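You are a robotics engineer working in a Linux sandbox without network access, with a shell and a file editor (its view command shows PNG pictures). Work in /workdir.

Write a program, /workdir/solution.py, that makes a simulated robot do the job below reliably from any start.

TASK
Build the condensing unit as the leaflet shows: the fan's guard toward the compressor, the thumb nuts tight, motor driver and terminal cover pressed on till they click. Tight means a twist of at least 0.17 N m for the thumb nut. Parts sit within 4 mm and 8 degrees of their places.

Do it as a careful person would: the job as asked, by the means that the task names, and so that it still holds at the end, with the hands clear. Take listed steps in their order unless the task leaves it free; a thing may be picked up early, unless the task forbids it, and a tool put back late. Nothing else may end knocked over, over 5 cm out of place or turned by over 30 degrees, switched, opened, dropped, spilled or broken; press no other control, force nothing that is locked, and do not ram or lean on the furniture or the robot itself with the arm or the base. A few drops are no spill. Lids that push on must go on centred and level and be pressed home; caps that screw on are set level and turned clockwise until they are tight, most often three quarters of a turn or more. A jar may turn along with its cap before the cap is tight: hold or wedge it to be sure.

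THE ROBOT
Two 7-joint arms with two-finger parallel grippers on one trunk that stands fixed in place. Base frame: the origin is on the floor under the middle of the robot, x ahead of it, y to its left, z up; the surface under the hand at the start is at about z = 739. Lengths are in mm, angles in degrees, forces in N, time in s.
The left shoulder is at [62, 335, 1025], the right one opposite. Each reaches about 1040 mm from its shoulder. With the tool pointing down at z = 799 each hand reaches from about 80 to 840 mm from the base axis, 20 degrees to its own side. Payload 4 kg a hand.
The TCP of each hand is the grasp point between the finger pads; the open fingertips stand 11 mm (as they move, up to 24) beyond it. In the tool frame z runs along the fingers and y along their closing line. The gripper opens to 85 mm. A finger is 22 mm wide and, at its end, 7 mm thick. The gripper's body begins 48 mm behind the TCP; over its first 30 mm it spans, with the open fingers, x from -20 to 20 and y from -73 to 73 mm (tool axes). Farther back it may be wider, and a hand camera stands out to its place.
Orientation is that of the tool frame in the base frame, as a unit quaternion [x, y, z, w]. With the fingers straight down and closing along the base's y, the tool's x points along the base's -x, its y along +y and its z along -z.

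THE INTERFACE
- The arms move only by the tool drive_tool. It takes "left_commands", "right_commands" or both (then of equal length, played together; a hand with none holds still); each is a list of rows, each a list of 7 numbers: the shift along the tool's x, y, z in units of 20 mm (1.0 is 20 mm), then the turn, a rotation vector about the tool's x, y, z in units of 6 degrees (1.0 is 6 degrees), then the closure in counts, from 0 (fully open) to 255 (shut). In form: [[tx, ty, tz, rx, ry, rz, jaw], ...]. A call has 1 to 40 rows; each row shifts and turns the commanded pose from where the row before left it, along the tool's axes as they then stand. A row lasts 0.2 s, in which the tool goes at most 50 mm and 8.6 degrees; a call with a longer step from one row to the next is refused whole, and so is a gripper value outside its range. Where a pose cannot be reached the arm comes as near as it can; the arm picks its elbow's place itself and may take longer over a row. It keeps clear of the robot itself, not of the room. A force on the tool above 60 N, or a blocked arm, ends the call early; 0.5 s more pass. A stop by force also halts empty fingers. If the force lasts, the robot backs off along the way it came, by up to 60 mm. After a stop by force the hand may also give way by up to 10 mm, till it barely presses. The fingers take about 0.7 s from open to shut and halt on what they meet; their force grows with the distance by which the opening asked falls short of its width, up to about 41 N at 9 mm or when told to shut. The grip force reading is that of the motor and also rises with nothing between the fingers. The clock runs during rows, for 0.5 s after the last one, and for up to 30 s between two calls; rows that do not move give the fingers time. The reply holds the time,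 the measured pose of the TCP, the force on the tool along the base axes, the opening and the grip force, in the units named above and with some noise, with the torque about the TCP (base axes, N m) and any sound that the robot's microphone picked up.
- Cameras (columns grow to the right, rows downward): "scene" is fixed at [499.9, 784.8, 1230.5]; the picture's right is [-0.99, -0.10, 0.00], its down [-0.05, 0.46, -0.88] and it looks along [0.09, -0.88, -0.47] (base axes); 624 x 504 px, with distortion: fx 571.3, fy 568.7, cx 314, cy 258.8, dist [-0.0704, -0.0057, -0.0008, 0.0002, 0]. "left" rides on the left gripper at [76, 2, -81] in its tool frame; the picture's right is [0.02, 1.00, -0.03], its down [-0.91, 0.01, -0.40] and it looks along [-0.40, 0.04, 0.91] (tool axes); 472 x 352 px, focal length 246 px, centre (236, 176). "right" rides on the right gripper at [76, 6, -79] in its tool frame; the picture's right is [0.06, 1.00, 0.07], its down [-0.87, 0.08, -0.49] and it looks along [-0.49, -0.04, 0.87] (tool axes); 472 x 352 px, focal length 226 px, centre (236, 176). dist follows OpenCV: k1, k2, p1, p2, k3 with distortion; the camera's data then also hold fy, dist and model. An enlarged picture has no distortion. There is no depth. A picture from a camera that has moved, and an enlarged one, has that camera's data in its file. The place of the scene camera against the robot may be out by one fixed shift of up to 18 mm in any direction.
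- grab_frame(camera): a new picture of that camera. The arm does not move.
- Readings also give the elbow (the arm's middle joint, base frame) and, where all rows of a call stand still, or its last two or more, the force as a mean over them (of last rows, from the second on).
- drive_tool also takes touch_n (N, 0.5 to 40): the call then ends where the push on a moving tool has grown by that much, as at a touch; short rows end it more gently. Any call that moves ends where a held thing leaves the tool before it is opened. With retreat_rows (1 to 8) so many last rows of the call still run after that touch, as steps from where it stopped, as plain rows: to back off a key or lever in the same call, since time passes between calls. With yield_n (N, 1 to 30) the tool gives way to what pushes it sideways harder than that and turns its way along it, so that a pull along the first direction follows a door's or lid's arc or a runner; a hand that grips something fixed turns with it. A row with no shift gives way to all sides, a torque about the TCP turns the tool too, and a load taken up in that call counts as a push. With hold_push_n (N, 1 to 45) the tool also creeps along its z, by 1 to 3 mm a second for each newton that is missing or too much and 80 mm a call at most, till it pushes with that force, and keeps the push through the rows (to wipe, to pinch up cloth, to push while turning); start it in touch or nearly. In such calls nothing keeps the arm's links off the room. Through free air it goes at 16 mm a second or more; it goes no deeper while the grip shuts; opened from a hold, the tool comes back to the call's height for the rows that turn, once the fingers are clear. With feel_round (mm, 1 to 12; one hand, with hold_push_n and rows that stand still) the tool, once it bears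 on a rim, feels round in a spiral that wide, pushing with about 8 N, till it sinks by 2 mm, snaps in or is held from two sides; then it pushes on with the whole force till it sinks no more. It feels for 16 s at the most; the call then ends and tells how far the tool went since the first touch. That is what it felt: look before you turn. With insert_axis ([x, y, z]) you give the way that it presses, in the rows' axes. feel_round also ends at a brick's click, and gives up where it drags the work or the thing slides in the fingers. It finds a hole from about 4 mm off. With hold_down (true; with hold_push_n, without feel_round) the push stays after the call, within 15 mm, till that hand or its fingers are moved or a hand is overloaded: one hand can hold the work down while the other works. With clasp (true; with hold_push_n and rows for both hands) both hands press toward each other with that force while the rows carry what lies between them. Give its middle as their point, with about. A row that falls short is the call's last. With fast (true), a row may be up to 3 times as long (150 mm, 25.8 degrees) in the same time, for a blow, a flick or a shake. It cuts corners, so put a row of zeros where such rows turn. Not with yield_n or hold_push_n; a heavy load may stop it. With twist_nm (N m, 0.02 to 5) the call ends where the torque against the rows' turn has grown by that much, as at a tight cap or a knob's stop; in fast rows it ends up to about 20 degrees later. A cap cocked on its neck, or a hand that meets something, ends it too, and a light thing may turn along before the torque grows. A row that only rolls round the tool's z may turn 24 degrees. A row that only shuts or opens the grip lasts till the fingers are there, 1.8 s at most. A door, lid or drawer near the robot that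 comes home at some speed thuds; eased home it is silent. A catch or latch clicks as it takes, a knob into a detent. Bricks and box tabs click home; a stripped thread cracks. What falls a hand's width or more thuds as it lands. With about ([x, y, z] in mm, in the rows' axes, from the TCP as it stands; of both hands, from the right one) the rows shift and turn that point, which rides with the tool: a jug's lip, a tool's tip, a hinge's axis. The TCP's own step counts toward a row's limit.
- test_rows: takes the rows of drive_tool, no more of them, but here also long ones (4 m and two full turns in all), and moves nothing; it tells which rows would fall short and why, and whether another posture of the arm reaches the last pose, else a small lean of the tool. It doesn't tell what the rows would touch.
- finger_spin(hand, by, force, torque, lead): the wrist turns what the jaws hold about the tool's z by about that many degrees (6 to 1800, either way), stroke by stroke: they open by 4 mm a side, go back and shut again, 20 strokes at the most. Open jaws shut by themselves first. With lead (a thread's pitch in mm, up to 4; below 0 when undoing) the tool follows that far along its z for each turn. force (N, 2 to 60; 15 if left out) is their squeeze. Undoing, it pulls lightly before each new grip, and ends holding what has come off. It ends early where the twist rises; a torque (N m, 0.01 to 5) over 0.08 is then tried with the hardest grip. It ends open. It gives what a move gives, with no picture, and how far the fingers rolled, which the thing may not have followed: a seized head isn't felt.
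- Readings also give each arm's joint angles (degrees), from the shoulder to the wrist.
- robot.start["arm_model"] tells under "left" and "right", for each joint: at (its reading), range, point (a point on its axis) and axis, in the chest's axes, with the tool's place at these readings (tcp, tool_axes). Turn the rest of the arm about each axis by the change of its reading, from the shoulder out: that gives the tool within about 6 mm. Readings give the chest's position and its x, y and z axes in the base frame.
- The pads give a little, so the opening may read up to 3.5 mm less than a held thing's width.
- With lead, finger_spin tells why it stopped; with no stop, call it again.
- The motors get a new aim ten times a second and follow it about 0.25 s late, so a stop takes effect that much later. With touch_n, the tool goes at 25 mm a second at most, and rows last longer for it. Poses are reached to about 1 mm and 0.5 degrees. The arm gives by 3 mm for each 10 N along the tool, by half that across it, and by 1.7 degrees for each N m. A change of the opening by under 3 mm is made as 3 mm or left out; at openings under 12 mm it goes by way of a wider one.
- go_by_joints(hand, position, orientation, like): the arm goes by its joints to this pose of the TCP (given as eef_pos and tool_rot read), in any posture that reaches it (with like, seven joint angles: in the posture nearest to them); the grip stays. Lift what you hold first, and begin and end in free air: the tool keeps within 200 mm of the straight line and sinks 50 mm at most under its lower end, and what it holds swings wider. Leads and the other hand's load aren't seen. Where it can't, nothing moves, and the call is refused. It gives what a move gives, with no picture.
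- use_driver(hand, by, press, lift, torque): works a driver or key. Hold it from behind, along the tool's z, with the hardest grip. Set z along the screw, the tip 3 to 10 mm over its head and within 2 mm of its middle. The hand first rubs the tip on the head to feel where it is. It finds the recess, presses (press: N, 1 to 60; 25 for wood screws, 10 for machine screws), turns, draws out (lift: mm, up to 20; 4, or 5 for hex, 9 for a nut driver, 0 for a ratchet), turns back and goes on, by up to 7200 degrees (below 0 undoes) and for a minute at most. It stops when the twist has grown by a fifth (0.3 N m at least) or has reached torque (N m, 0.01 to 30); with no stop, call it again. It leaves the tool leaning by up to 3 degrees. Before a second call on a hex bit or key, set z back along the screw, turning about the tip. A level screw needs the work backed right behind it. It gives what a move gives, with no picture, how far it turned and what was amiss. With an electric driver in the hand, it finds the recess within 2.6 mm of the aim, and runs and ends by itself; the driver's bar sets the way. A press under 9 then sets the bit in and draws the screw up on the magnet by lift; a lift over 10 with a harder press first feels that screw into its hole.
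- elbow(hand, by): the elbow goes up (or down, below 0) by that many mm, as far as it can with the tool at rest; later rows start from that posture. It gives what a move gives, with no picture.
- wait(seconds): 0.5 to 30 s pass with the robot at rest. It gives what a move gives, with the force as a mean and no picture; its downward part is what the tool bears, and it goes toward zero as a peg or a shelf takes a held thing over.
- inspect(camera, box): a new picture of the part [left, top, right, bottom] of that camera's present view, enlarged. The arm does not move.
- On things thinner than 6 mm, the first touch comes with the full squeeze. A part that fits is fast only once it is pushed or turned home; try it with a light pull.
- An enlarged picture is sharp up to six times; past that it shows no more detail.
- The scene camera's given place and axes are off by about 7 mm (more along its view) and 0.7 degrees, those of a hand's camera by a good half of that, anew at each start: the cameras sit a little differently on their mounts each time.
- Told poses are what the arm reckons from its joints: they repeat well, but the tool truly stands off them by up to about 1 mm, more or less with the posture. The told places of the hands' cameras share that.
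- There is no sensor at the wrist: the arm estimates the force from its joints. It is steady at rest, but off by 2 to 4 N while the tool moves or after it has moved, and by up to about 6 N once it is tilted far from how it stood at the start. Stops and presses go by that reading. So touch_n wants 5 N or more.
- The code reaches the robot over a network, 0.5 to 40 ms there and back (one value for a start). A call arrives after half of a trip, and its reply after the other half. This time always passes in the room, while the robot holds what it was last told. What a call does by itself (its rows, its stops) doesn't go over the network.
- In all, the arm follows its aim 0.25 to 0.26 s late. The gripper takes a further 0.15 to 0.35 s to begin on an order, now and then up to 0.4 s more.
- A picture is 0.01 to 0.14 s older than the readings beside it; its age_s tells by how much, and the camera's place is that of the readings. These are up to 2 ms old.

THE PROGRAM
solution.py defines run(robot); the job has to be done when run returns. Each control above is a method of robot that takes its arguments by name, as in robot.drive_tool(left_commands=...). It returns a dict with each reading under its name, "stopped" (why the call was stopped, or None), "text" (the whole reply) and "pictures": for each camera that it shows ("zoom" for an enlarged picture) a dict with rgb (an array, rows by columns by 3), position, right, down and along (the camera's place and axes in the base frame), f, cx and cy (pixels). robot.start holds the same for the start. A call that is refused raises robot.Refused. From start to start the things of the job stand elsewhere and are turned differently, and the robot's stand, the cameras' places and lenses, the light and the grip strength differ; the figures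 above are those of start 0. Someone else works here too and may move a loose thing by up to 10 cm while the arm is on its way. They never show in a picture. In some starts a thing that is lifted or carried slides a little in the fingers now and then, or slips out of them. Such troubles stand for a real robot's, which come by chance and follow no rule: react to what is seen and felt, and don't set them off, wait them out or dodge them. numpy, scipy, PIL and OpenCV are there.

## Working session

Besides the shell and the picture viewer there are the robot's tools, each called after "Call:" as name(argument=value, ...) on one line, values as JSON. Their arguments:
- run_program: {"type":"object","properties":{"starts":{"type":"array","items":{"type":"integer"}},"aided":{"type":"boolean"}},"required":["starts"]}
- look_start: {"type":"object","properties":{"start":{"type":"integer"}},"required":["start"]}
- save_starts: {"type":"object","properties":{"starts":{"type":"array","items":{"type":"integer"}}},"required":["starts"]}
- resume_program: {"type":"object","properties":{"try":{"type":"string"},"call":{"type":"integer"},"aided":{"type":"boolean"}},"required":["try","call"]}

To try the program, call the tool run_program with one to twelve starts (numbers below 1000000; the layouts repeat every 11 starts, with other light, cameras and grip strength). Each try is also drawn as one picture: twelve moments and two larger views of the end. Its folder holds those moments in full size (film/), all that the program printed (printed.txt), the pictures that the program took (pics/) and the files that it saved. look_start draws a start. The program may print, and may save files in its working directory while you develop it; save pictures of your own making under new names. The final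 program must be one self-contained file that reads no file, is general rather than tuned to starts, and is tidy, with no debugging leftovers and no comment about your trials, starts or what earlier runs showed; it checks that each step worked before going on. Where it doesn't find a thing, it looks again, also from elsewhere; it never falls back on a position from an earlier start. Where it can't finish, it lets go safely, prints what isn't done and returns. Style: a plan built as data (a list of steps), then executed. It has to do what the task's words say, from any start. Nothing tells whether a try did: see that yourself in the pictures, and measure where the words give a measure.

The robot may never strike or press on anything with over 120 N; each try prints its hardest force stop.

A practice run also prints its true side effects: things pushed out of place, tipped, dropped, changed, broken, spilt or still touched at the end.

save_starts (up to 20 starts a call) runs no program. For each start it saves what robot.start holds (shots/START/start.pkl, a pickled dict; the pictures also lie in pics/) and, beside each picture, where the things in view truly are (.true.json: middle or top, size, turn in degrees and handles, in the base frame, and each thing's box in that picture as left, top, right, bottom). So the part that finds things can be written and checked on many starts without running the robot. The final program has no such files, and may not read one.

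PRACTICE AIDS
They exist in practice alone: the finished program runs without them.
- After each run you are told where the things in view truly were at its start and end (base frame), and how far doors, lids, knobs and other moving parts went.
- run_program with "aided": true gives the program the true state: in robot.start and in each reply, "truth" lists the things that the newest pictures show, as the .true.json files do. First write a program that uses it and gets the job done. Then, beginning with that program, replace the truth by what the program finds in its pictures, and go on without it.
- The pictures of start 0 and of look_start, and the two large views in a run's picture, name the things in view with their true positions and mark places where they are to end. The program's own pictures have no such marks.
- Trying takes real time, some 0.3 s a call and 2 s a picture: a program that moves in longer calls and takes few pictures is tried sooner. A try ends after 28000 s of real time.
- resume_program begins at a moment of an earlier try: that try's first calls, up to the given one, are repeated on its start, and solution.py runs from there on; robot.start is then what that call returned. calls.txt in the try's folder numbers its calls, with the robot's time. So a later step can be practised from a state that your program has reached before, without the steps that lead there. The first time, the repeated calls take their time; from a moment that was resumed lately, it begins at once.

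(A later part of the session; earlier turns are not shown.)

```bash
cd /workdir && cat src/40_arm.py src/50_bench.py
```

```text
# ---------------------------------------------------------------- an arm

EASY_MOMENT = 33.8      # N m that a shoulder lifts briskly, the arm's own weight included


def pointing(at, bearing, tilt=0.0, lean=0.0):
    """The tool pointing down with its camera toward the bearing; tilt swings the fingers that way too."""
    return pose(at, bearing, roll=lean) @ pose(pitch=-tilt, roll=180)


def backed(tool, by):
    return tool @ pose((0, 0, -by))


def apart(tool, other):
    """How far two tool frames are apart; a degree counts as 4 mm."""
    return norm(untwist(inv(tool) @ other) * (1, 1, 1, 4, 4, 4))


class Arm:
    """One arm with its gripper and its camera."""

    def __init__(self, robot, name):
        self.robot, self.name = robot, name
        self.side = 1 if name == "left" else -1
        model = robot.start["arm_model"][name]
        joints = np.array([*model["point"], model["tcp"]])
        self.shoulder = np.r_[joints[0, :2], joints[1, 2]] + robot.start["chest position"]
        self.upper, self.fore, self.hand = (norm(joints[k + 2] - joints[k]) for k in (1, 3, 5))
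        self.home = pointing(self.shoulder + (330, 130 * self.side, 0), 20 * self.side)
        self.opening = WIDE
        self.load, self.hold = None, np.eye(4)
        self.clicked = False
        self.note(robot.start)
        picture = self.robot.grab_frame(camera=name)["pictures"][name]
        self.lens = View(picture)
        self.mount = inv(self.tool) @ self.lens.frame
        self.correction = np.eye(4)
        self.views = []

    def note(self, reply):
        self.reply = reply
        self.tool = pose(reply[self.name + "_eef_pos"])
        self.tool[:3, :3] = Rotation.from_quat(reply[self.name + "_tool_rot"]).as_matrix()
        self.gap = reply[self.name + "_finger_gap"]
        self.force = np.array(reply[self.name + "_ft_force"])
        self.torque = np.array(reply[self.name + "_wrist_torque"])
        self.clicked |= bool(re.search("heard.*(snap|click)", reply["text"]))
        if self.load:
            self.load.frame = self.tool @ self.hold
        return reply

    @property
    def grips(self):
        return self.reply[self.name + "_finger_force"] > 4 and self.gap > self.opening + 1

    @property
    def wound(self):
        """Whether the joints have strayed far from the posture with the elbow up."""
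        return np.abs(self.reply[self.name + "_joint angles"] - self.posture(self.tool)).max() > 35

    @property
    def at_home(self):
        return apart(self.tool, self.home) < 30 and not self.wound

    def take(self, thing):
        """From now on the thing rides with the tool."""
        self.load, self.hold = thing, inv(self.tool) @ thing.frame

    def vantage(self, place, height=300.0, lean=0.0):
        """A tool frame from which the camera looks down on a place, past the fingers; with a lean, from one side."""
        way = (place - self.shoulder) * (1, 1, 0)
        out = np.clip(norm(way) - 0.4 * height, 450, 800)
        return pose(place, heading(way), roll=lean) @ pointing((out - norm(way), 0, height), 0, 38)

    def wrist(self, tools):
        return tools[..., :3, 3] - self.hand * tools[..., :3, 2] - self.shoulder

    def posture(self, tools):
        """The joint angles that give these tool frames with the elbow up."""
        tools = np.reshape(tools, (-1, 4, 4))
        wrist = self.wrist(tools)
        span = np.linalg.norm(wrist, axis=1)
        bend = np.arccos(np.clip((span ** 2 - self.upper ** 2 - self.fore ** 2) / (2 * self.upper * self.fore), -1, 1))
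        turn = np.arctan2(wrist[:, 1], wrist[:, 0])
        dip = np.arccos(wrist[:, 2] / span) - np.arctan2(np.sin(bend), self.upper / self.fore + np.cos(bend))
        m = Rotation.from_euler("ZY", np.c_[turn, dip + bend]).inv().as_matrix() @ tools[:, :3, :3]
        angles = np.c_[-turn, dip, 0 * dip, bend, np.arctan2(m[:, 1, 2], m[:, 0, 2]),
                       np.arccos(np.clip(m[:, 2, 2], -1, 1)), np.arctan2(-m[:, 2, 1], m[:, 2, 0])]
        return np.degrees(angles) * self.side ** np.arange(1, 8)

    def strain(self, tools, weight=0.0):
        """How awkward each tool frame is with a load of that weight (N): 0 if easy, infinite if out of reach."""
        tools = np.reshape(tools, (-1, 4, 4))
        _, dip, _, bend, swivel, wrist, roll = np.abs(self.posture(tools)).T
        out = np.linalg.norm(tools[:, :2, 3] - self.shoulder[:2], axis=1) / 1000
        moment = 16.4 * np.sin(np.radians(dip)) + 6.1 * np.sin(np.radians(dip + bend)) + (11.9 + weight) * out
        strain = np.maximum([(36 - bend) / 6, (25 - wrist) / 6, 3 * (moment - EASY_MOMENT)], 0).sum(0)
        able = (bend > 18) & (bend < 140) & (wrist > 10) & (wrist < 114) & (roll < 160) & (swivel < 120)
        return np.where(able, strain + (roll / 110) ** 2, np.inf)

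    def within_reach(self, tool):
        """The tool frame, drawn toward the shoulder as far as the elbow and the wrist need it."""
        tools = np.tile(tool, (200, 1, 1))
        tools[:, :3, 3] -= np.outer(2 * np.arange(200), unit(self.wrist(tool) * (1, 1, 0)))
        bend, wrist = self.posture(tools)[:, [3, 5]].T
        return tools[np.argmax((bend > 18) & (wrist < 114))]

    def swing(self, start, goal):
        """Tool frames from start to goal, in which the wrist stays within its range.

        The load, or else the wrist, goes straight. The hand rights itself on the way if that suits the arm better.
        """
        def way(righting):
            angle = abs(last - first) + norm(tilts[1] - tilts[0]) + righting * norm(tilts[0] + tilts[1]) / 4
            tools = []
            for t in np.linspace(0, 1, int(norm(ends[1] - ends[0]) / 25 + angle / 8) + 2):
                tilt = (tilts[0] + t * (tilts[1] - tilts[0])) * max(1 - righting * t * (1 - t), 0)
                tool = pointing((0, 0, 0), first + t * (last - first)) @ twist(tilt)
                tool[:3, 3] = (start + t * (goal - start))[:3, 3]
                if not self.load:
                    tool[:2, 3] = (self.shoulder + ends[0] + t * (ends[1] - ends[0]) + self.hand * tool[:3, 2])[:2]
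                tools.append(tool)
            drawn = np.array([self.within_reach(tool) for tool in tools])
            excess = np.abs(self.posture(drawn)[:, [4, 6]]) - (125, 165)
            return 5 * righting + np.abs(drawn - tools).max() + 10 * excess.max(initial=0), np.array(tools)

        def bearing(tool):
            """Where the camera is, counted on past a half turn if the wrist is rolled that far."""
            guess = heading(self.wrist(tool)) - self.side * self.posture(tool)[0, [4, 6]].sum()
            return guess + wrap(heading(tool[:3, 0]) - guess)

        ends, first, last = [self.wrist(start), self.wrist(goal)], bearing(start), bearing(goal)
        tilts = [untwist(inv(pointing(tool[:3, 3], bearing(tool))) @ tool) for tool in (start, goal)]
        return min(map(way, (0, 4, 8)), key=itemgetter(0))[1]

    def row(self, step=np.zeros(6)):
        return [float(x) for x in (*step[:3] / 20, *step[3:] / 6, np.clip(3 * (WIDE - self.opening), 0, 255))]

    def drive(self, rows, **options):
        """Plays the rows; tells whether they ran through, without a stop and without falling short."""
        for first in range(0, len(rows), 40):
            self.note(self.robot.drive_tool(**{self.name + "_commands": rows[first:first + 40]}, **options))
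            if self.reply["stopped"] or "out of reach" in self.reply["text"]:
                return False
        return True

    def move(self, *tools, pace=40.0, rest=0, **options):
        """Goes through the tool frames at `pace` mm a row; tells whether it got there, or nearly, without a stop."""
        rows, here = [], self.tool
        for tool in tools:
            whole, start = untwist(inv(here) @ tool), here
            count = int(max(norm(whole[:3]) / pace, norm(whole[3:]) / min(8.3, pace))) + 1
            for k in range(count):
                there = start @ twist(whole * (k + 1) / count)
                rows.append(self.row(untwist(inv(here) @ there)))
                here = there
        if self.drive(rows + [self.row()] * rest, **options):
            return True
        if not self.reply["stopped"]: dev("short", untwist(inv(here) @ self.tool))  # DEV
        return not self.reply["stopped"] and apart(self.tool, here) < 30

    def rest(self, rows=2):
        self.drive([self.row()] * rows)

    def set_opening(self, opening):
        self.opening = float(np.clip(opening, 0, WIDE))
        self.rest(2)

    def unwind(self):
        """Goes home by the joints, which leaves the elbow up and the wrist in the middle of its range."""
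        self.note(self.robot.go_by_joints(
            hand=self.name, position=self.home[:3, 3].tolist(), like=self.posture(self.home)[0].tolist(),
            orientation=Rotation.from_matrix(self.home[:3, :3]).as_quat().tolist()))

    def look(self, points=None, margin=8.0):
        """A view enlarged round the points, or the camera's whole view."""
        self.lens.frame = self.tool @ self.mount @ self.correction
        size = self.lens.size
        middle = half = size / 2
        if points is not None:
            pixels = self.lens.project(points)
            border = margin * self.lens.f / self.lens.depth(points).mean()
            low, high = np.clip([pixels.min(0) - border, pixels.max(0) + border], 0, size)
            half = half * max(((high - low) / size).max(), 1 / 6)
            middle = np.clip((low + high) / 2, half, size - half)
        box = np.rint([*middle - half, *middle + half]).astype(int).tolist()
        picture = self.robot.inspect(camera=self.name, box=box)["pictures"]["zoom"]
        View.last = round(self.gap)  # DEV
        return View(picture, self.correction, [(fingers_mesh(round(self.gap)), self.tool)])

    def clear_view(self, tool, place):
        """The tool frame, shifted on its level till the camera sees a place past the fingers and their load."""
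        def cost(shifted):
            return norm(shifted - tool) + 1.5 * norm((shifted @ self.mount)[:2, 3] - place[:2])

        ring = lathe([(6, 0), (16, 0)], "", pose(place), 8)[0].reshape(-1, 3)
        solids = [(fingers_mesh(round(self.gap)), np.eye(4)), (self.load.kind.mesh, self.hold)]
        tools = sorted((pose((x, y, 0)) @ tool for x, y in itertools.product(range(-160, 161, 20), repeat=2)), key=cost)
        self.lens.frame = self.mount
        return next((shifted for shifted, strain in zip(tools, self.strain(tools))
                     if np.isfinite(strain) and self.lens.shows(carry(inv(shifted), ring), solids).all()), tool)

    def look_at_pads(self):
        """Views of the two finger pads, in the tool's frame."""
        corners = np.array(list(itertools.product((-11, 11), (self.gap / 2, self.gap / 2 + 7), (-27, 12))))
        views = [self.look(carry(self.tool, corners * (1, side, 1)), 10) for side in (-1, 1)]
        for view in views:
            view.frame = inv(self.tool) @ view.frame
            view.covers = [(fingers_mesh(round(self.gap), pads=False), np.eye(4))]
        return views

    def correct(self, change):
        """Moves the camera on the hand, in the views that are kept too."""
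        self.correction = self.correction @ change
        for view in self.views:
            view.frame = view.frame @ change

    def calibrate(self, views):
        """Finds how the camera really sits on the hand, from where it sees the finger pads."""
        pads, camera = pads_mesh(self.gap), self.mount
        best = 0.6, np.eye(4)
        for shift in itertools.product((0, -5, 5), repeat=3):
            seen = camera @ pose(shift) @ inv(camera)
            seen = fit(pads, seen, views, [], (6, 6, 6, 0.3, 0.3, 0.3, 0), (4, 3, 2, 1.5, 1), camera)
            seen = fit(pads, seen, views, [], (3, 3, 3, 2, 2, 2, 0), (1, 0.5, 0.3, 0.2, 0.1), camera)
            best = max(best, (support(pads, seen, views, []), seen), key=itemgetter(0))
            if best[0] > 0.88:
                break
        self.correct(inv(camera) @ inv(best[1]) @ camera)
        dev("calibration", self.name, best[0], untwist(self.correction))  # DEV
        snap("pads", views[:2], [(pads, best[1])])  # DEV


# ---------------------------------------------------------------- what stands on the bench

PROOF = 0.55    # the share of a thing's edges that has to show
# How far a thing may have sunk, shifted and swung in the fingers, the likeliest first, and how long that is looked into.
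SLIDES = [((0, 1.5, 3, 4.5), [0], [0], 6),
          (range(0, 25, 2), [0], (0, -5, 5), 15),
          (range(0, 28, 3), range(-12, 13, 3), [0], 15),
          ((0, 4), [0], range(-90, 90, 4), 30)]


@dataclass(eq=False)
class Thing:
    kind: Kind
    frame: np.ndarray       # with the scale
    seat: object = None     # where it sits in the unit
    fast: bool = False      # clicked home or screwed tight
    fallen: bool = False    # it left the fingers unseen

    @property
    def at(self):
        return self.frame[:3, 3]

    @property
    def middle(self):
        return carry(self.frame, self.kind.mesh.middle)

    @property
    def points(self):
        return carry(self.frame, self.kind.points)

    @property
    def corners(self):
        return carry(self.frame, self.kind.mesh.corners)


class Bench:
    """Where everything is, and how the arms get about among it."""

    def __init__(self, robot):
        self.arms = [Arm(robot, name) for name in ("left", "right")]
        self.level, self.scale = 739.0, None
        self.things = []
        self.ground = []                    # places where things have stood
        self.clues = defaultdict(list)      # for each kind of part: a place, a radius, and the odds that one is there

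    def add(self, kind, frame):
        self.things.append(Thing(kind, frame))
        self.ground.append(self.things[-1].middle[:2])
        return self.things[-1]

    def all(self, kind):
        return [thing for thing in self.things if thing.kind is kind]

    def first(self, kind):
        if not self.all(kind):
            raise Trouble(f"the {kind.name} was not found")
        return self.all(kind)[0]

    def solids(self, *but):
        return [(thing.kind.mesh, thing.frame) for thing in self.things if thing not in but]

    def obstacles(self, *but):
        return np.concatenate([[(0, 0, self.level)]] + [thing.points for thing in self.things if thing not in but])

    def free_spots(self, thing, stance):
        """Places on the bench with room for a thing in that stance and for the fingers, the handiest first."""
        pan = self.first(PAN)
        hull = cv2.convexHull(np.array([*self.ground, *pan.corners[:, :2] * 0.8 + pan.at[:2] * 0.2], np.float32))
        spots = np.array([(x, y, self.level) for x in range(300, 1000, 20) for y in range(-1000, 1000, 20)
                          if cv2.pointPolygonTest(hull, (x, y), True) > 15])
        radius = np.linalg.norm(carry(stance, thing.kind.points)[:, :2], axis=1).max()
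        room = cKDTree(self.obstacles(thing)[:, :2]).query(spots[:, :2])[0] - radius
        near, onward, *out = (np.linalg.norm((spots - place)[:, :2], axis=1)
                              for place in (thing.middle, pan.at, *[arm.shoulder for arm in self.arms]))
        costs = near + onward / 2 + 3 * np.maximum(np.min(out, 0) - 600, 0) + 5 * np.maximum(60 - room, 0)
        chosen = []
        for k in np.argsort(costs):
            if room[k] > 25 and all(norm(spots[k] - spot) > 50 for spot in chosen):
                chosen.append(spots[k])
        return chosen

    def shift(self, thing, frame):
        """Notes a thing's new frame; the pan takes along what is built on it."""
        change = frame @ inv(thing.frame)
        for other in self.things:
            if other is thing or (other.seat and thing.kind is PAN):
                other.frame = change @ other.frame

    def skyline(self, arm):
        """A function that tells how high a tool frame has to be for the hand and its load to clear everything."""
        def cells(points):
            return tuple(np.clip(points[:, :2] // 10 + 150, 0, 299).astype(int).T)

        def height(tool):
            placed = carry(tool, body)
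            return tool[2, 3] + (tops[cells(placed)] - placed[:, 2]).max() + (20 if arm.load else 45)

        obstacles, tops = self.obstacles(arm.load), np.full((300, 300), self.level)
        np.maximum.at(tops, cells(obstacles), obstacles[:, 2])
        tops = cv2.dilate(tops, cv2.getStructuringElement(cv2.MORPH_ELLIPSE, (7, 7)))
        body = hand_points(round(max(arm.gap, arm.opening)))
        if arm.load:
            body = np.r_[body, carry(arm.hold, arm.load.kind.points)]
        return height

    def route(self, arm, goal):
        """Tool frames up, and then across and down to the goal. A load is carried no higher than it has to be."""
        def at(tool, z):
            return arm.within_reach(raised(tool, z - tool[2, 3]))

        height, ends = self.skyline(arm), (arm.tool, goal)
        across = arm.swing(*ends)
        needs = np.array([max(tool[2, 3], height(tool), height(at(tool, height(tool)))) for tool in across])
        steps = np.abs(np.subtract.outer(*[np.arange(len(across))] * 2))
        heights = (needs - (25 if arm.load else 6) * np.maximum(steps - 1, 0)).max(1)
        up, down = ([at(tool, z) for z in np.linspace(tool[2, 3], top, 4)] for tool, top in zip(ends, heights[[0, -1]]))
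        return up[1:], [*map(at, across[1:], heights[1:]), *down[2::-1]]

    def travel(self, arm, goal):
        for other in self.arms:
            if other is not arm and not other.load:
                self.park(other)
        self.follow(arm, goal)

    def park(self, arm):
        """Brings an arm home. If its joints have strayed, they are set right high over the bench."""
        if not arm.at_home:
            with suppress(Trouble):
                self.follow(arm, arm.home)
        if not arm.at_home and arm.move(raised(arm.tool, max(self.level + 240 - arm.tool[2, 3], 0))):
            arm.unwind()

    def follow(self, arm, goal):
        """Takes the route to the goal, and a new one from wherever the arm falls short of it."""
        for _ in range(3):
            up, onward = self.route(arm, goal)
            legs = [up, onward] if arm.load and arm.load.kind.weight else [up + onward]
            if all(arm.move(*tools, pace=30 if arm.load else 45, rest=2) for tools in legs):
                return
            if arm.reply["stopped"]:
                break
        raise Trouble(f"the {arm.name} arm was stopped on its way")

    def nearer_arm(self, place):
        return min(self.arms, key=lambda arm: norm(arm.shoulder - place))

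    def overlook(self, place, height=300.0, slack=130.0, lean=0.0):
        """Brings the nearer arm's camera over a place, unless it is there already; gives that arm."""
        arm = self.nearer_arm(place)
        goal, arm.opening = arm.within_reach(arm.vantage(np.r_[place[:2], self.level], height, lean)), WIDE
        if apart(arm.tool, goal) > slack:
            self.travel(arm, goal)
        return arm

    def sight(self, arm, thing, radius=7.0, turn=2.0):
        """Measures a resting thing near where it was; tells whether it is there."""
        views, others = [arm.look(thing.corners, radius + 2)], self.solids(thing)
        share, frame = locate(thing.kind, [thing.frame], views, others, radius, turn)
        dev("sight", thing.kind.name, frame[:3, 3], heading(frame[:, 0]), "moved", untwist(inv(rigid(thing.frame)) @ rigid(frame)), "support", share)  # DEV
        snap(thing.kind.name, views, [(thing.kind.mesh, frame)], others, thing.frame)  # DEV
        if share > PROOF:
            self.shift(thing, frame)
        return share > PROOF

    def sight_load(self, arm):
        """Measures how a thing lies in the fingers, in which it may have slid; tells whether it is there."""
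        thing = arm.load
        mesh, others = thing.kind.mesh, self.solids(thing)
        views, roll, slack = [arm.look(thing.corners, 5)], 0.5, (3, 0, 2, 0, 3, 0)
        if thing.kind.slender:
            peg = max(thing.kind.pegs, key=lambda peg: carry(arm.hold, peg)[0])
            views.append(arm.look(carry(thing.frame, [peg, peg + mesh.high * UP]), 15))
            roll, slack = 2, (3, 0.4, 2, 4, 3, 2)
        pivot = arm.tool @ pose((0, 0, fingertip(arm.gap) - 8))
        frame = fit(mesh, thing.frame, views, others, (2, 0.5, 0.15, roll, 1.5, 1.5, 0), pivot=pivot)
        share = support(mesh, frame, views, others)
        for *ways, rounds in SLIDES:
            slides = [raised(pivot @ pose((shift, 0, 0), pitch=swing) @ inv(pivot) @ thing.frame, -drop)
                      for drop, shift, swing in itertools.product(*ways)]
            slid = roam(mesh, slides, views, others, slack, rounds, pivot)
            dev("in hand", thing.kind.name, untwist(inv(pivot) @ frame @ inv(thing.frame) @ pivot), "support", share, "slid" if slid[0] > share + 0.06 else "", untwist(inv(pivot) @ slid[1] @ inv(thing.frame) @ pivot), slid[0])  # DEV
            if slid[0] > share + 0.06:
                share, frame = slid
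            if share > 0.75:
                break
        snap("held " + thing.kind.name, views, [(mesh, frame)], others, thing.frame)  # DEV
        if share > PROOF:
            thing.frame = frame
            arm.take(thing)
        return share > PROOF
```

```bash
cd /workdir && cat src/55_search.py src/60_grips.py
```

```text
# ---------------------------------------------------------------- finding things

STOCK = {PAN: 1, COMPRESSOR: 1, DRIVER: 1, RECEIVER: 1, FAN: 1, CONDENSER: 1, LIQUID_PIPE: 1, DISCHARGE_PIPE: 1,
         MOUNT: 3, COVER: 1, NUT: 3}
SMALL = (MOUNT, COVER, NUT)
BOARDED = (RECEIVER, CONDENSER, LIQUID_PIPE, DISCHARGE_PIPE)
POCKET = pose((0, 0, 6))
FLOORS = 0, 6, 12, 15   # the bench, the board's pockets, the pan, the board
AREA = (230, -1030), (1100, 1030)
REACH = 950             # from a shoulder


def lacking(bench, kind):
    return STOCK[kind] - len(bench.all(kind))


def survey(bench, bearings, out, calibrate=False):
    """Both arms look over the bench from high up."""
    for arm in bench.arms:
        arm.views, pads = [], []
        for bearing in np.multiply(bearings, arm.side):
            bench.travel(arm, pointing(arm.shoulder + carry(pose(yaw=bearing), (out, 0, 70)), bearing, 38))
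            arm.views.append(arm.look())
            pads += arm.look_at_pads() if calibrate else []
        if calibrate:
            arm.calibrate(pads)


def colour_map(bench):
    return ColourMap([view for arm in bench.arms for view in arm.views], bench.level, *AREA)


def find_pan(bench):
    """Looks for the pan while its size isn't known; tells whether it was found."""
    for frame in colour_map(bench).candidates(PAN, [np.eye(4)], 6):
        views = [bench.overlook(frame[:3, 3]).look(carry(frame, PAN.mesh.corners), 45)]
        frames = [sized(turned(frame, flip + yaw), scale)
                  for flip in (0, 180) for yaw in np.linspace(-12, 12, 11) for scale in (0.92, 0.96, 1, 1.04, 1.08)]
        frames = [fit(PAN.mesh, frame, views, [], (5, 5, 0, 0, 0, 3, 3), (5, 3, 2, 1, 0.6))
                  for _, frame in seek(PAN.mesh, frames, views, [], 45, 5)[:6]]
        share, frame = best_of(PAN.mesh, frames, views, [])
        dev("pan", share, frame[:3, 3], scale_of(frame)); snap("pan", views, [(PAN.mesh, frame)])  # DEV
        if share > 0.5:
            bench.add(PAN, frame)
            return True
    return False


def triangulate(views, frame):
    """From a far and a near view of the pan: its frame, and the turn that would set the camera right."""
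    frames = [fit(PAN.mesh, seek(PAN.mesh, [frame], [view], [], 8, 2)[0][1], [view], [], (5, 5, 9, 1, 1, 3, 0),
                  (3, 2, 1, 0.6, 0.4, 0.3)) for view in views]
    far, near = (carry(inv(rigid(seen)), view.eye)[2] for view, seen in zip(views, frames))
    drop = views[0].eye[2] - views[1].eye[2]
    ratio = drop / (far - near)
    places = [view.eye + ratio * (seen[:3, 3] - view.eye) for view, seen in zip(views, frames)]
    normal = unit(frames[0][:3, 2]) + unit(frames[1][:3, 2]) + 2 * unit(drop * UP + places[1] - places[0])
    return sized(pose(places[1], heading(frames[1][:, 0])), ratio * scale_of(frame)), np.cross(unit(normal), UP)


def gauge(bench):
    """Measures the size of the parts and the height of the bench, and levels both cameras by the pan."""
    pan, frames = bench.first(PAN), []
    for arm in sorted(bench.arms, key=lambda arm: norm(arm.shoulder - pan.at)):
        bench.travel(arm, arm.vantage(pan.at))
        arm.views.append(arm.look(pan.corners, 10))
        if not arm.move(arm.vantage(pan.at, 140), rest=2):
            raise Trouble("something is in the way over the pan")
        arm.views.append(arm.look(pan.corners, 10))
        _, turn = triangulate(arm.views[-2:], pan.frame)
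        camera, pivot = arm.views[-1].frame, pose(arm.tool[:3, 3])
        arm.correct(inv(camera) @ pivot @ twist([0, 0, 0, *np.degrees(turn)]) @ inv(pivot) @ camera)
        frames.append(triangulate(arm.views[-2:], pan.frame)[0])
        dev("gauge", arm.name, np.degrees(turn), frames[-1][:3, 3], 100 * scale_of(frames[-1]))  # DEV
        arm.move(arm.vantage(pan.at))
    mean = np.mean(frames, axis=0)
    bench.level, bench.scale = mean[2, 3], scale_of(mean)
    pan.frame = sized(pose(mean[:3, 3], heading(mean[:, 0])), bench.scale)


def ring_contrast(view, frame, others):
    """How clearly the bright rings of the guard show on the side of the fan that its x points to; 0.25 if unseen."""
    radii, angles = np.meshgrid((12, 21, 30, 39), np.radians(np.r_[-60:60:4, 120:240:4]))
    inner, ring, outer = (carry(frame, np.c_[np.full(r.size, 13.5), (r * np.cos(angles)).ravel(),
                                             46 + (r * np.sin(angles)).ravel()]) for r in (radii - 3, radii, radii + 3))
    shown = view.shows(ring, [(FAN.mesh, frame), *others])
    ratio = (view.brightness(ring) + 20) / (np.maximum(view.brightness(inner), view.brightness(outer)) + 20)
    return ((ratio[shown] > 1.15).sum() + 5) / (shown.sum() + 20)


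def find_guard(bench, fan):
    """Looks at both sides of the fan and turns its frame so that x points to the guard."""
    frames = [fan.frame, fan.frame @ pose(yaw=180)]
    views = [bench.overlook(fan.middle + 150 * frame[:3, 0], 240, 40).look(fan.corners) for frame in frames]
    contrasts = [ring_contrast(view, frame, bench.solids(fan)) for view, frame in zip(views, frames)]
    dev("guard", np.array(contrasts)); snap("guard", views, [(FAN.mesh, fan.frame)], bench.solids(fan))  # DEV
    fan.frame = frames[np.argmax(contrasts)]


def find_board(bench, condenser):
    """The board that the condenser stands in."""
    frame = condenser.frame @ inv(POCKET)
    views = [bench.overlook(condenser.at).look(carry(frame, BOARD.mesh.corners), 15)]
    share, frame = locate(BOARD, [frame], views, bench.solids(), 16, 2)
    dev("board", share)  # DEV
    if share > 0.4:
        bench.add(BOARD, frame)


def note_find(bench, share, frame, kind):
    """Notes a part that is lacking, if enough of its edges show; tells whether it did."""
    known = any(norm(thing.middle - carry(frame, kind.mesh.middle)) < 8
                for rival in rivals(kind) for thing in bench.all(rival))
    if share < 0.62 or known or not lacking(bench, kind):
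        return False
    thing = bench.add(kind, frame)
    if kind is FAN:
        find_guard(bench, thing)
    if kind is CONDENSER and not bench.all(BOARD):
        find_board(bench, thing)
    return True


def rivals(kind):
    return SMALL if kind in SMALL else [kind]


def as_laid_out(bench, kind):
    return [kind.stance(bench.scale) @ (POCKET if kind in BOARDED else np.eye(4))]


def any_way(bench, kind, floors=(0, 12)):
    """The stances in which a part may have come to rest, at these heights over the bench."""
    rests = {UPRIGHT, *kind.rests}
    return [raised(kind.stance(bench.scale, *rest), floor) for rest in rests for floor in floors]


def floors_near(bench, place):
    """The heights of the bench, the pan and the widest tops round a place."""
    points, tops = bench.obstacles() - (*place[:2], bench.level), {}
    for x, y, z in sorted(points[np.linalg.norm(points[:, :2], axis=1) < 30].tolist(), key=itemgetter(2)):
        tops[x // 8, y // 8] = 4 * round(z / 4)
    return [0, 12] + [top for top, _ in Counter(top for top in tops.values() if top > 16).most_common(3)]


def glance(bench, kind, frame):
    """Takes a closer look where a part seems to stand as it was laid out, and notes what is there."""
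    views = [bench.overlook(frame[:3, 3]).look(carry(frame, kind.mesh.corners), 20)]
    frames = [turned(frame, yaw) for yaw in ((0, 120, 240) if kind is COMPRESSOR else [0])]
    best = max(((*locate(rival, frames, views, bench.solids(), 20, 18), rival) for rival in rivals(kind)),
               key=itemgetter(0))
    dev("glance", best[2].name, best[1][:3, 3], heading(best[1][:, 0]), best[0]); snap("find " + best[2].name, views, [(best[2].mesh, best[1])], bench.solids(), frames[0])  # DEV
    return note_find(bench, *best)


def settled(bench, kind, frame):
    """A frame that is nearly upright, or nearly on a floor, made just so."""
    if tilt_of(frame) < 4:
        frame = sized(pose(carry(frame, kind.mesh.middle), heading(frame[:, 0])), bench.scale) @ pose(-kind.mesh.middle)
    rise = min(bench.level + bench.scale * np.array(FLOORS) - kind.bottom(frame), key=abs)
    return raised(frame, rise) if rise > -3 else frame


def tumbled(mesh, frame):
    """Frames of a round part with the same middle, and with its axis pointing all round."""
    middle, centred = carry(frame, mesh.middle), sized(pose(), scale_of(frame)) @ pose(-mesh.middle)
    tips = np.degrees(np.arccos(np.linspace(1, -1, 40)))
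    return [pose(middle, 137.5 * k, tip) @ centred for k, tip in enumerate(tips)]


def work_out(bench, kind, place, frames, views):
    """How a part lies near a place, in one of the frames or any other way: (support, frame)."""
    mesh, others = kind.mesh, bench.solids()
    stances = pose((*place[:2], bench.level)) @ any_way(bench, kind, floors_near(bench, place))
    found = [locate(kind, [frame], views, [], 24, turn) for group, turn in ((frames, 8), (stances, 180))
             for frame in group]
    seeds = sorted((frame for _, frame in found), key=lambda frame: support(mesh, frame, views, [], others))[-4:]
    share, frame = roam(mesh, seeds, views, [], (4, 4, 5, 7, 7, 5), 12)
    if kind in SMALL:
        share, frame = roam(mesh, [frame, *tumbled(mesh, frame)], views, [], (3, 3, 3, 12, 12, 12), 6)
    half = mesh.high - mesh.middle
    for shift, radius in ((5, 14), (7, 0), (16, 0), (5, 14), (3, 14)):
        if share < 0.79 and shift < norm(half) / 2:
            turns = np.minimum(np.degrees(shift / np.sqrt(half @ half - half ** 2)), 2 * shift)
            pivot = rigid(frame @ pose(mesh.middle))
            share, frame = roam(mesh, [frame], views, [], (shift, shift, shift, *turns), 25, pivot, radius)
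    plain = (support(mesh, frame, views, [], others) > 0.4 and kind.bottom(frame) > bench.level - 5
             and all(view.holds(view.project(carry(frame, mesh.middle)), 15) for view in views))
    dev("  work out", kind.name, share, support(kind.mesh, frame, views, others), support(kind.mesh, frame, views, [], others), kind.bottom(frame) - bench.level, tilt_of(frame))  # DEV
    return plain * support(mesh, frame, views, others), settled(bench, kind, frame)


def examine(bench, kind, frame, follow=True):
    """Looks from three sides where a part may have come to rest, at or under a frame, and notes what is there.

    If it half fits somewhere near, it is looked at once more there.
    """
    place, radius = carry(frame, kind.mesh.middle), norm(kind.mesh.high - kind.mesh.middle)
    frames = [raised(frame, -drop) for drop in np.arange(0, min(kind.bottom(frame) - bench.level + 6, 90), 9)]
    ring = lathe([(radius + 15, 0)], "", pose((*place[:2], bench.level)), 8)[0][0]
    region = np.concatenate([ring, *[carry(frame, kind.mesh.corners) for frame in frames]])
    views = [bench.overlook(place, 260, 40, lean).look(region) for lean in (-24, 0, 24)]
    best = max(((*work_out(bench, rival, place, frames, views), rival) for rival in rivals(kind)
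                if lacking(bench, rival)), key=itemgetter(0))
    dev("examine", kind.name, place, "->", best[2].name, carry(best[1], best[2].mesh.middle), "tilt", tilt_of(best[1]), "bottom", best[2].bottom(best[1]) - bench.level, "support", best[0]); snap("examine " + best[2].name, views, [(best[2].mesh, best[1])], bench.solids(), frame)  # DEV
    return follow and 0.45 < best[0] < 0.72 and examine(bench, best[2], best[1], False) or note_find(bench, *best)


def odds_of(bench, colours, kind):
    """How likely a part is in each cell: more so near its old place, less so where it was looked for in vain."""
    taken = [thing.middle for thing in bench.things if thing.kind not in (PAN, BOARD)]
    odds = colours.near([arm.shoulder for arm in bench.arms], REACH) * (1.0 - colours.near(taken, 15))
    for place, radius, factor in bench.clues[kind]:
        odds[colours.near([place], radius)] *= factor
    if kind in BOARDED and not bench.clues[kind]:
        odds *= 0.4 + 0.6 * colours.near([thing.at for thing in bench.things if thing.kind in BOARDED], 180)
    return odds


def search(bench, stances, check):
    """Checks for all that is lacking, where the arms' views show its colours."""
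    colours = colour_map(bench)
    for kind in STOCK:
        if lacking(bench, kind):
            colours.blank(bench.solids(*bench.all(BOARD)))
            odds = odds_of(bench, colours, kind)
            for frame in colours.candidates(kind, stances(bench, kind), 4 + 2 * lacking(bench, kind), odds):
                if not check(bench, kind, frame) and check is examine:
                    bench.clues[kind].append((frame[:3, 3], 60, 0.75))
                if not lacking(bench, kind):
                    break
                odds[:] = odds_of(bench, colours, kind)


def comb(bench):
    """Looks over the whole bench anew, if anything is lacking."""
    if any(lacking(bench, kind) for kind in STOCK):
        survey(bench, (55, 30, 5, -25), 600)
        search(bench, any_way, examine)


def prepare(bench):
    """Finds the pan, the measures and the parts."""
    bench.things = []
    for arm in bench.arms:
        arm.unwind()
    survey(bench, (45, 10, -25), 500, calibrate=True)
    if not find_pan(bench):
        survey(bench, (60, 30, 0, -30), 640)
        find_pan(bench)
    gauge(bench)
    search(bench, as_laid_out, glance)
    comb(bench)


def take_stock(bench, place):
    """Checks the things round a place, and looks for what is lacking: first there, then all over the bench."""
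    pan = bench.first(PAN)
    arm = bench.overlook(pan.at)
    if not bench.sight(arm, pan):
        bench.sight(arm, pan, 110, 30)
    loose = [thing for thing in bench.things if thing.kind not in (PAN, BOARD) and not thing.fast
             and not (thing.seat and thing.seat.entry > 10) and (thing.fallen or norm((thing.at - place)[:2]) < 250)]
    lost = [thing for thing in sorted(loose, key=lambda thing: thing.at[1])
            if thing.fallen or not bench.sight(bench.overlook(thing.middle), thing)]
    bench.things = [thing for thing in bench.things if thing not in lost]
    for thing in lost:
        bench.clues[thing.kind] = [(thing.middle, 150, 1.6)]
        examine(bench, thing.kind, thing.frame)
    for arm in bench.arms:
        arm.views = []
    if any(lacking(bench, kind) for kind in STOCK):
        for aside in ((-70, -130, 0), (60, 0, 0), (-70, 130, 0)):
            arm = bench.overlook(place + aside, slack=40)
            arm.views.append(arm.look())
        search(bench, any_way, examine)
    comb(bench)


# ---------------------------------------------------------------- choosing a grip

MEETING = 220   # the height over the bench at which one hand gives a part to the other
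# How much wider than a part the fingers open, how far off the pads' middle they take it, and what that costs.
MANNERS = (16, 0, 0), (7, 0, 15), (7, 7, 20), (7, -7, 20)


@dataclass
class Grip:
    cost: float
    arm: Arm
    turn: np.ndarray            # how the thing will be turned against the frame that it is brought to
    take: np.ndarray            # the tool's frame on the thing
    handle: Handle = None
    opening: float = WIDE       # of the fingers, as they go round it

    @property
    def has_slid(self):
        return norm(untwist(self.arm.hold @ self.take)) > 7


def grip_on(handle, scale, bearing, tilt, lean=0.0):
    """The tool's frame on a part that stands at the origin."""
    slant = np.radians(abs(wrap(tilt, 90)))
    beyond = (handle.depth * scale - 6.1 * np.sin(slant) - 4.9 * (1 - np.cos(slant))) / np.cos(slant)
    tool = pointing(np.multiply(handle.at, scale), bearing, tilt, lean)
    return backed(tool, fingertip(handle.width * scale) - min(beyond, 22))


@lru_cache(maxsize=None)
def holds_on(kind, number, scale, offset):
    """All the tool frames on one of a part's handles in which only the pads touch the part, at its nominal size."""
    handle = kind.handles[number]
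    holds = [grip_on(handle, scale, *way) @ pose((offset, 0, 0))
             for way in itertools.product(handle.bearings, range(0, 360, 6), handle.leans)]
    holds = [hold for hold in holds if hand_clearance(hold, handle.width * scale + 8, kind.points * scale) > 1]
    return sized(pose(), 1 / scale) @ np.reshape(holds, (-1, 4, 4))


def lookout(tool, rise):
    """Where the hand waits and looks before it goes down to the tool frame."""
    return backed(raised(tool, rise), 45)


class Access:
    """How well an arm gets at a thing in some frame, with each hold and each turn that leaves it looking the same."""

    def __init__(self, bench, arm, thing, frame, holds, gap, rise, beside=()):
        kind, self.arm, self.holds, self.gap, self.rise = thing.kind, arm, holds, gap, rise
        bottom, points = kind.bottom(frame), np.concatenate([bench.obstacles(thing), *beside])
        near = np.linalg.norm(points[:, :2] - frame[:2, 3], axis=1) < 400
        self.points = points[near & (points[:, 2] > min(bottom + 1.5, bench.level + 40))]
        self.tools = frame @ kind.turns @ holds[:, None]
        tools, body = self.tools.reshape(-1, 4, 4), hand_points(round(gap))
        heights = tools[:, 2, :3] @ body.T + tools[:, 2, 3:] - min(bottom, bench.level + 16)
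        clear = (heights > np.where(body[:, 2] > -30, 1, 8)).all(1) & (tools[:, 2, 2] < -0.25)
        tools, weight = tools[clear], kind.weight * bench.scale ** 3
        costs = np.full(len(clear), np.inf)
        costs[clear] = np.maximum(arm.strain(tools, weight), arm.strain(raised(tools, rise), weight))
        costs[clear] += 10 * np.isinf(arm.strain(lookout(tools, rise)))
        if bottom < bench.level + MEETING - 30:
            costs[clear] += 3.6 * np.arccos(np.minimum(-tools[:, 2, 2], 1)) + 2.5 * np.abs(tools[:, 2, 1])
        self.costs = costs.reshape(self.tools.shape[:2])
        self.least, self.turns = self.costs.min(1), {}

    def best_turn(self, hold):
        """For one of the holds: the least cost, now with the things round it, and that turn."""
        if hold not in self.turns:
            best = np.inf, 0
            for turn in np.argsort(self.costs[hold]):
                cost, tool = self.costs[hold, turn], self.tools[hold, turn]
                if cost < best[0] and hand_clearance(tool, self.gap, self.points) > 1.5:
                    stages = tool, backed(tool, 25), raised(tool, self.rise), lookout(tool, self.rise)
                    room = min(hand_clearance(stage, self.gap, self.points) for stage in stages)
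                    best = min(best, (cost + (max(14 - room, 0) / 4) ** 2 if room > 1.5 else np.inf, turn))
            self.least[hold], self.turns[hold] = best
        return self.least[hold], self.turns[hold]


class Grips:
    """The ways to take a thing that is in some frame."""

    def __init__(self, bench, thing, frame, handles=(0,), arms=None):
        self.bench, self.thing, self.ways = bench, thing, []
        self.start = frame  # DEV
        for (play, offset, fee), number, arm in itertools.product(MANNERS, handles, arms or bench.arms):
            handle, holds = thing.kind.handles[number], holds_on(thing.kind, number, bench.scale, offset)
            gap = min(handle.width * bench.scale + play, WIDE)
            self.ways.append((fee + number, handle, Access(bench, arm, thing, frame, holds, gap, handle.lift)))

    def best(self, end, entry=10, beside=()):
        """The grip that suits best to bring it to a frame, clear of the further sets of points beside that; or None."""
        best, least = None, np.inf
        for fee, handle, here in self.ways:
            holds = np.flatnonzero(here.least + fee < least)
            if len(holds):
                there = Access(self.bench, here.arm, self.thing, end, here.holds[holds],
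                               handle.width * self.bench.scale + 8, entry + 10, beside)
                for bound, k in sorted(zip(here.least[holds] + there.least + fee, itertools.count())):
                    if bound < least and here.best_turn(holds[k])[0] < least:
                        (taking, first), (putting, second) = here.best_turn(holds[k]), there.best_turn(k)
                        if taking + putting + fee < least:
                            least, (first, second) = taking + putting + fee, self.thing.kind.turns[[first, second]]
                            best = Grip(least, here.arm, second @ inv(first), first @ there.holds[k], handle, here.gap)
                            best.note = (here.arm.name, fee, *[round(180 - tilt_of(t)) * (1 if t[2, 0] > -.01 else -1) for t in (self.start @ best.take, end @ second @ there.holds[k])], round(float((end @ second @ there.holds[k])[2, 1]), 1), round(float(taking), 1), round(float(putting), 1))  # DEV
        return best


def keep_grip(bench, arm, end, entry=10):
    """The grip that an arm has on its load, if that can bring it to a frame; or None."""
    take = inv(arm.hold)
    cost, turn = Access(bench, arm, arm.load, end, take[None], arm.gap + 8, entry + 10).best_turn(0)
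    return Grip(cost, arm, arm.load.kind.turns[turn], take) if np.isfinite(cost) else None
```

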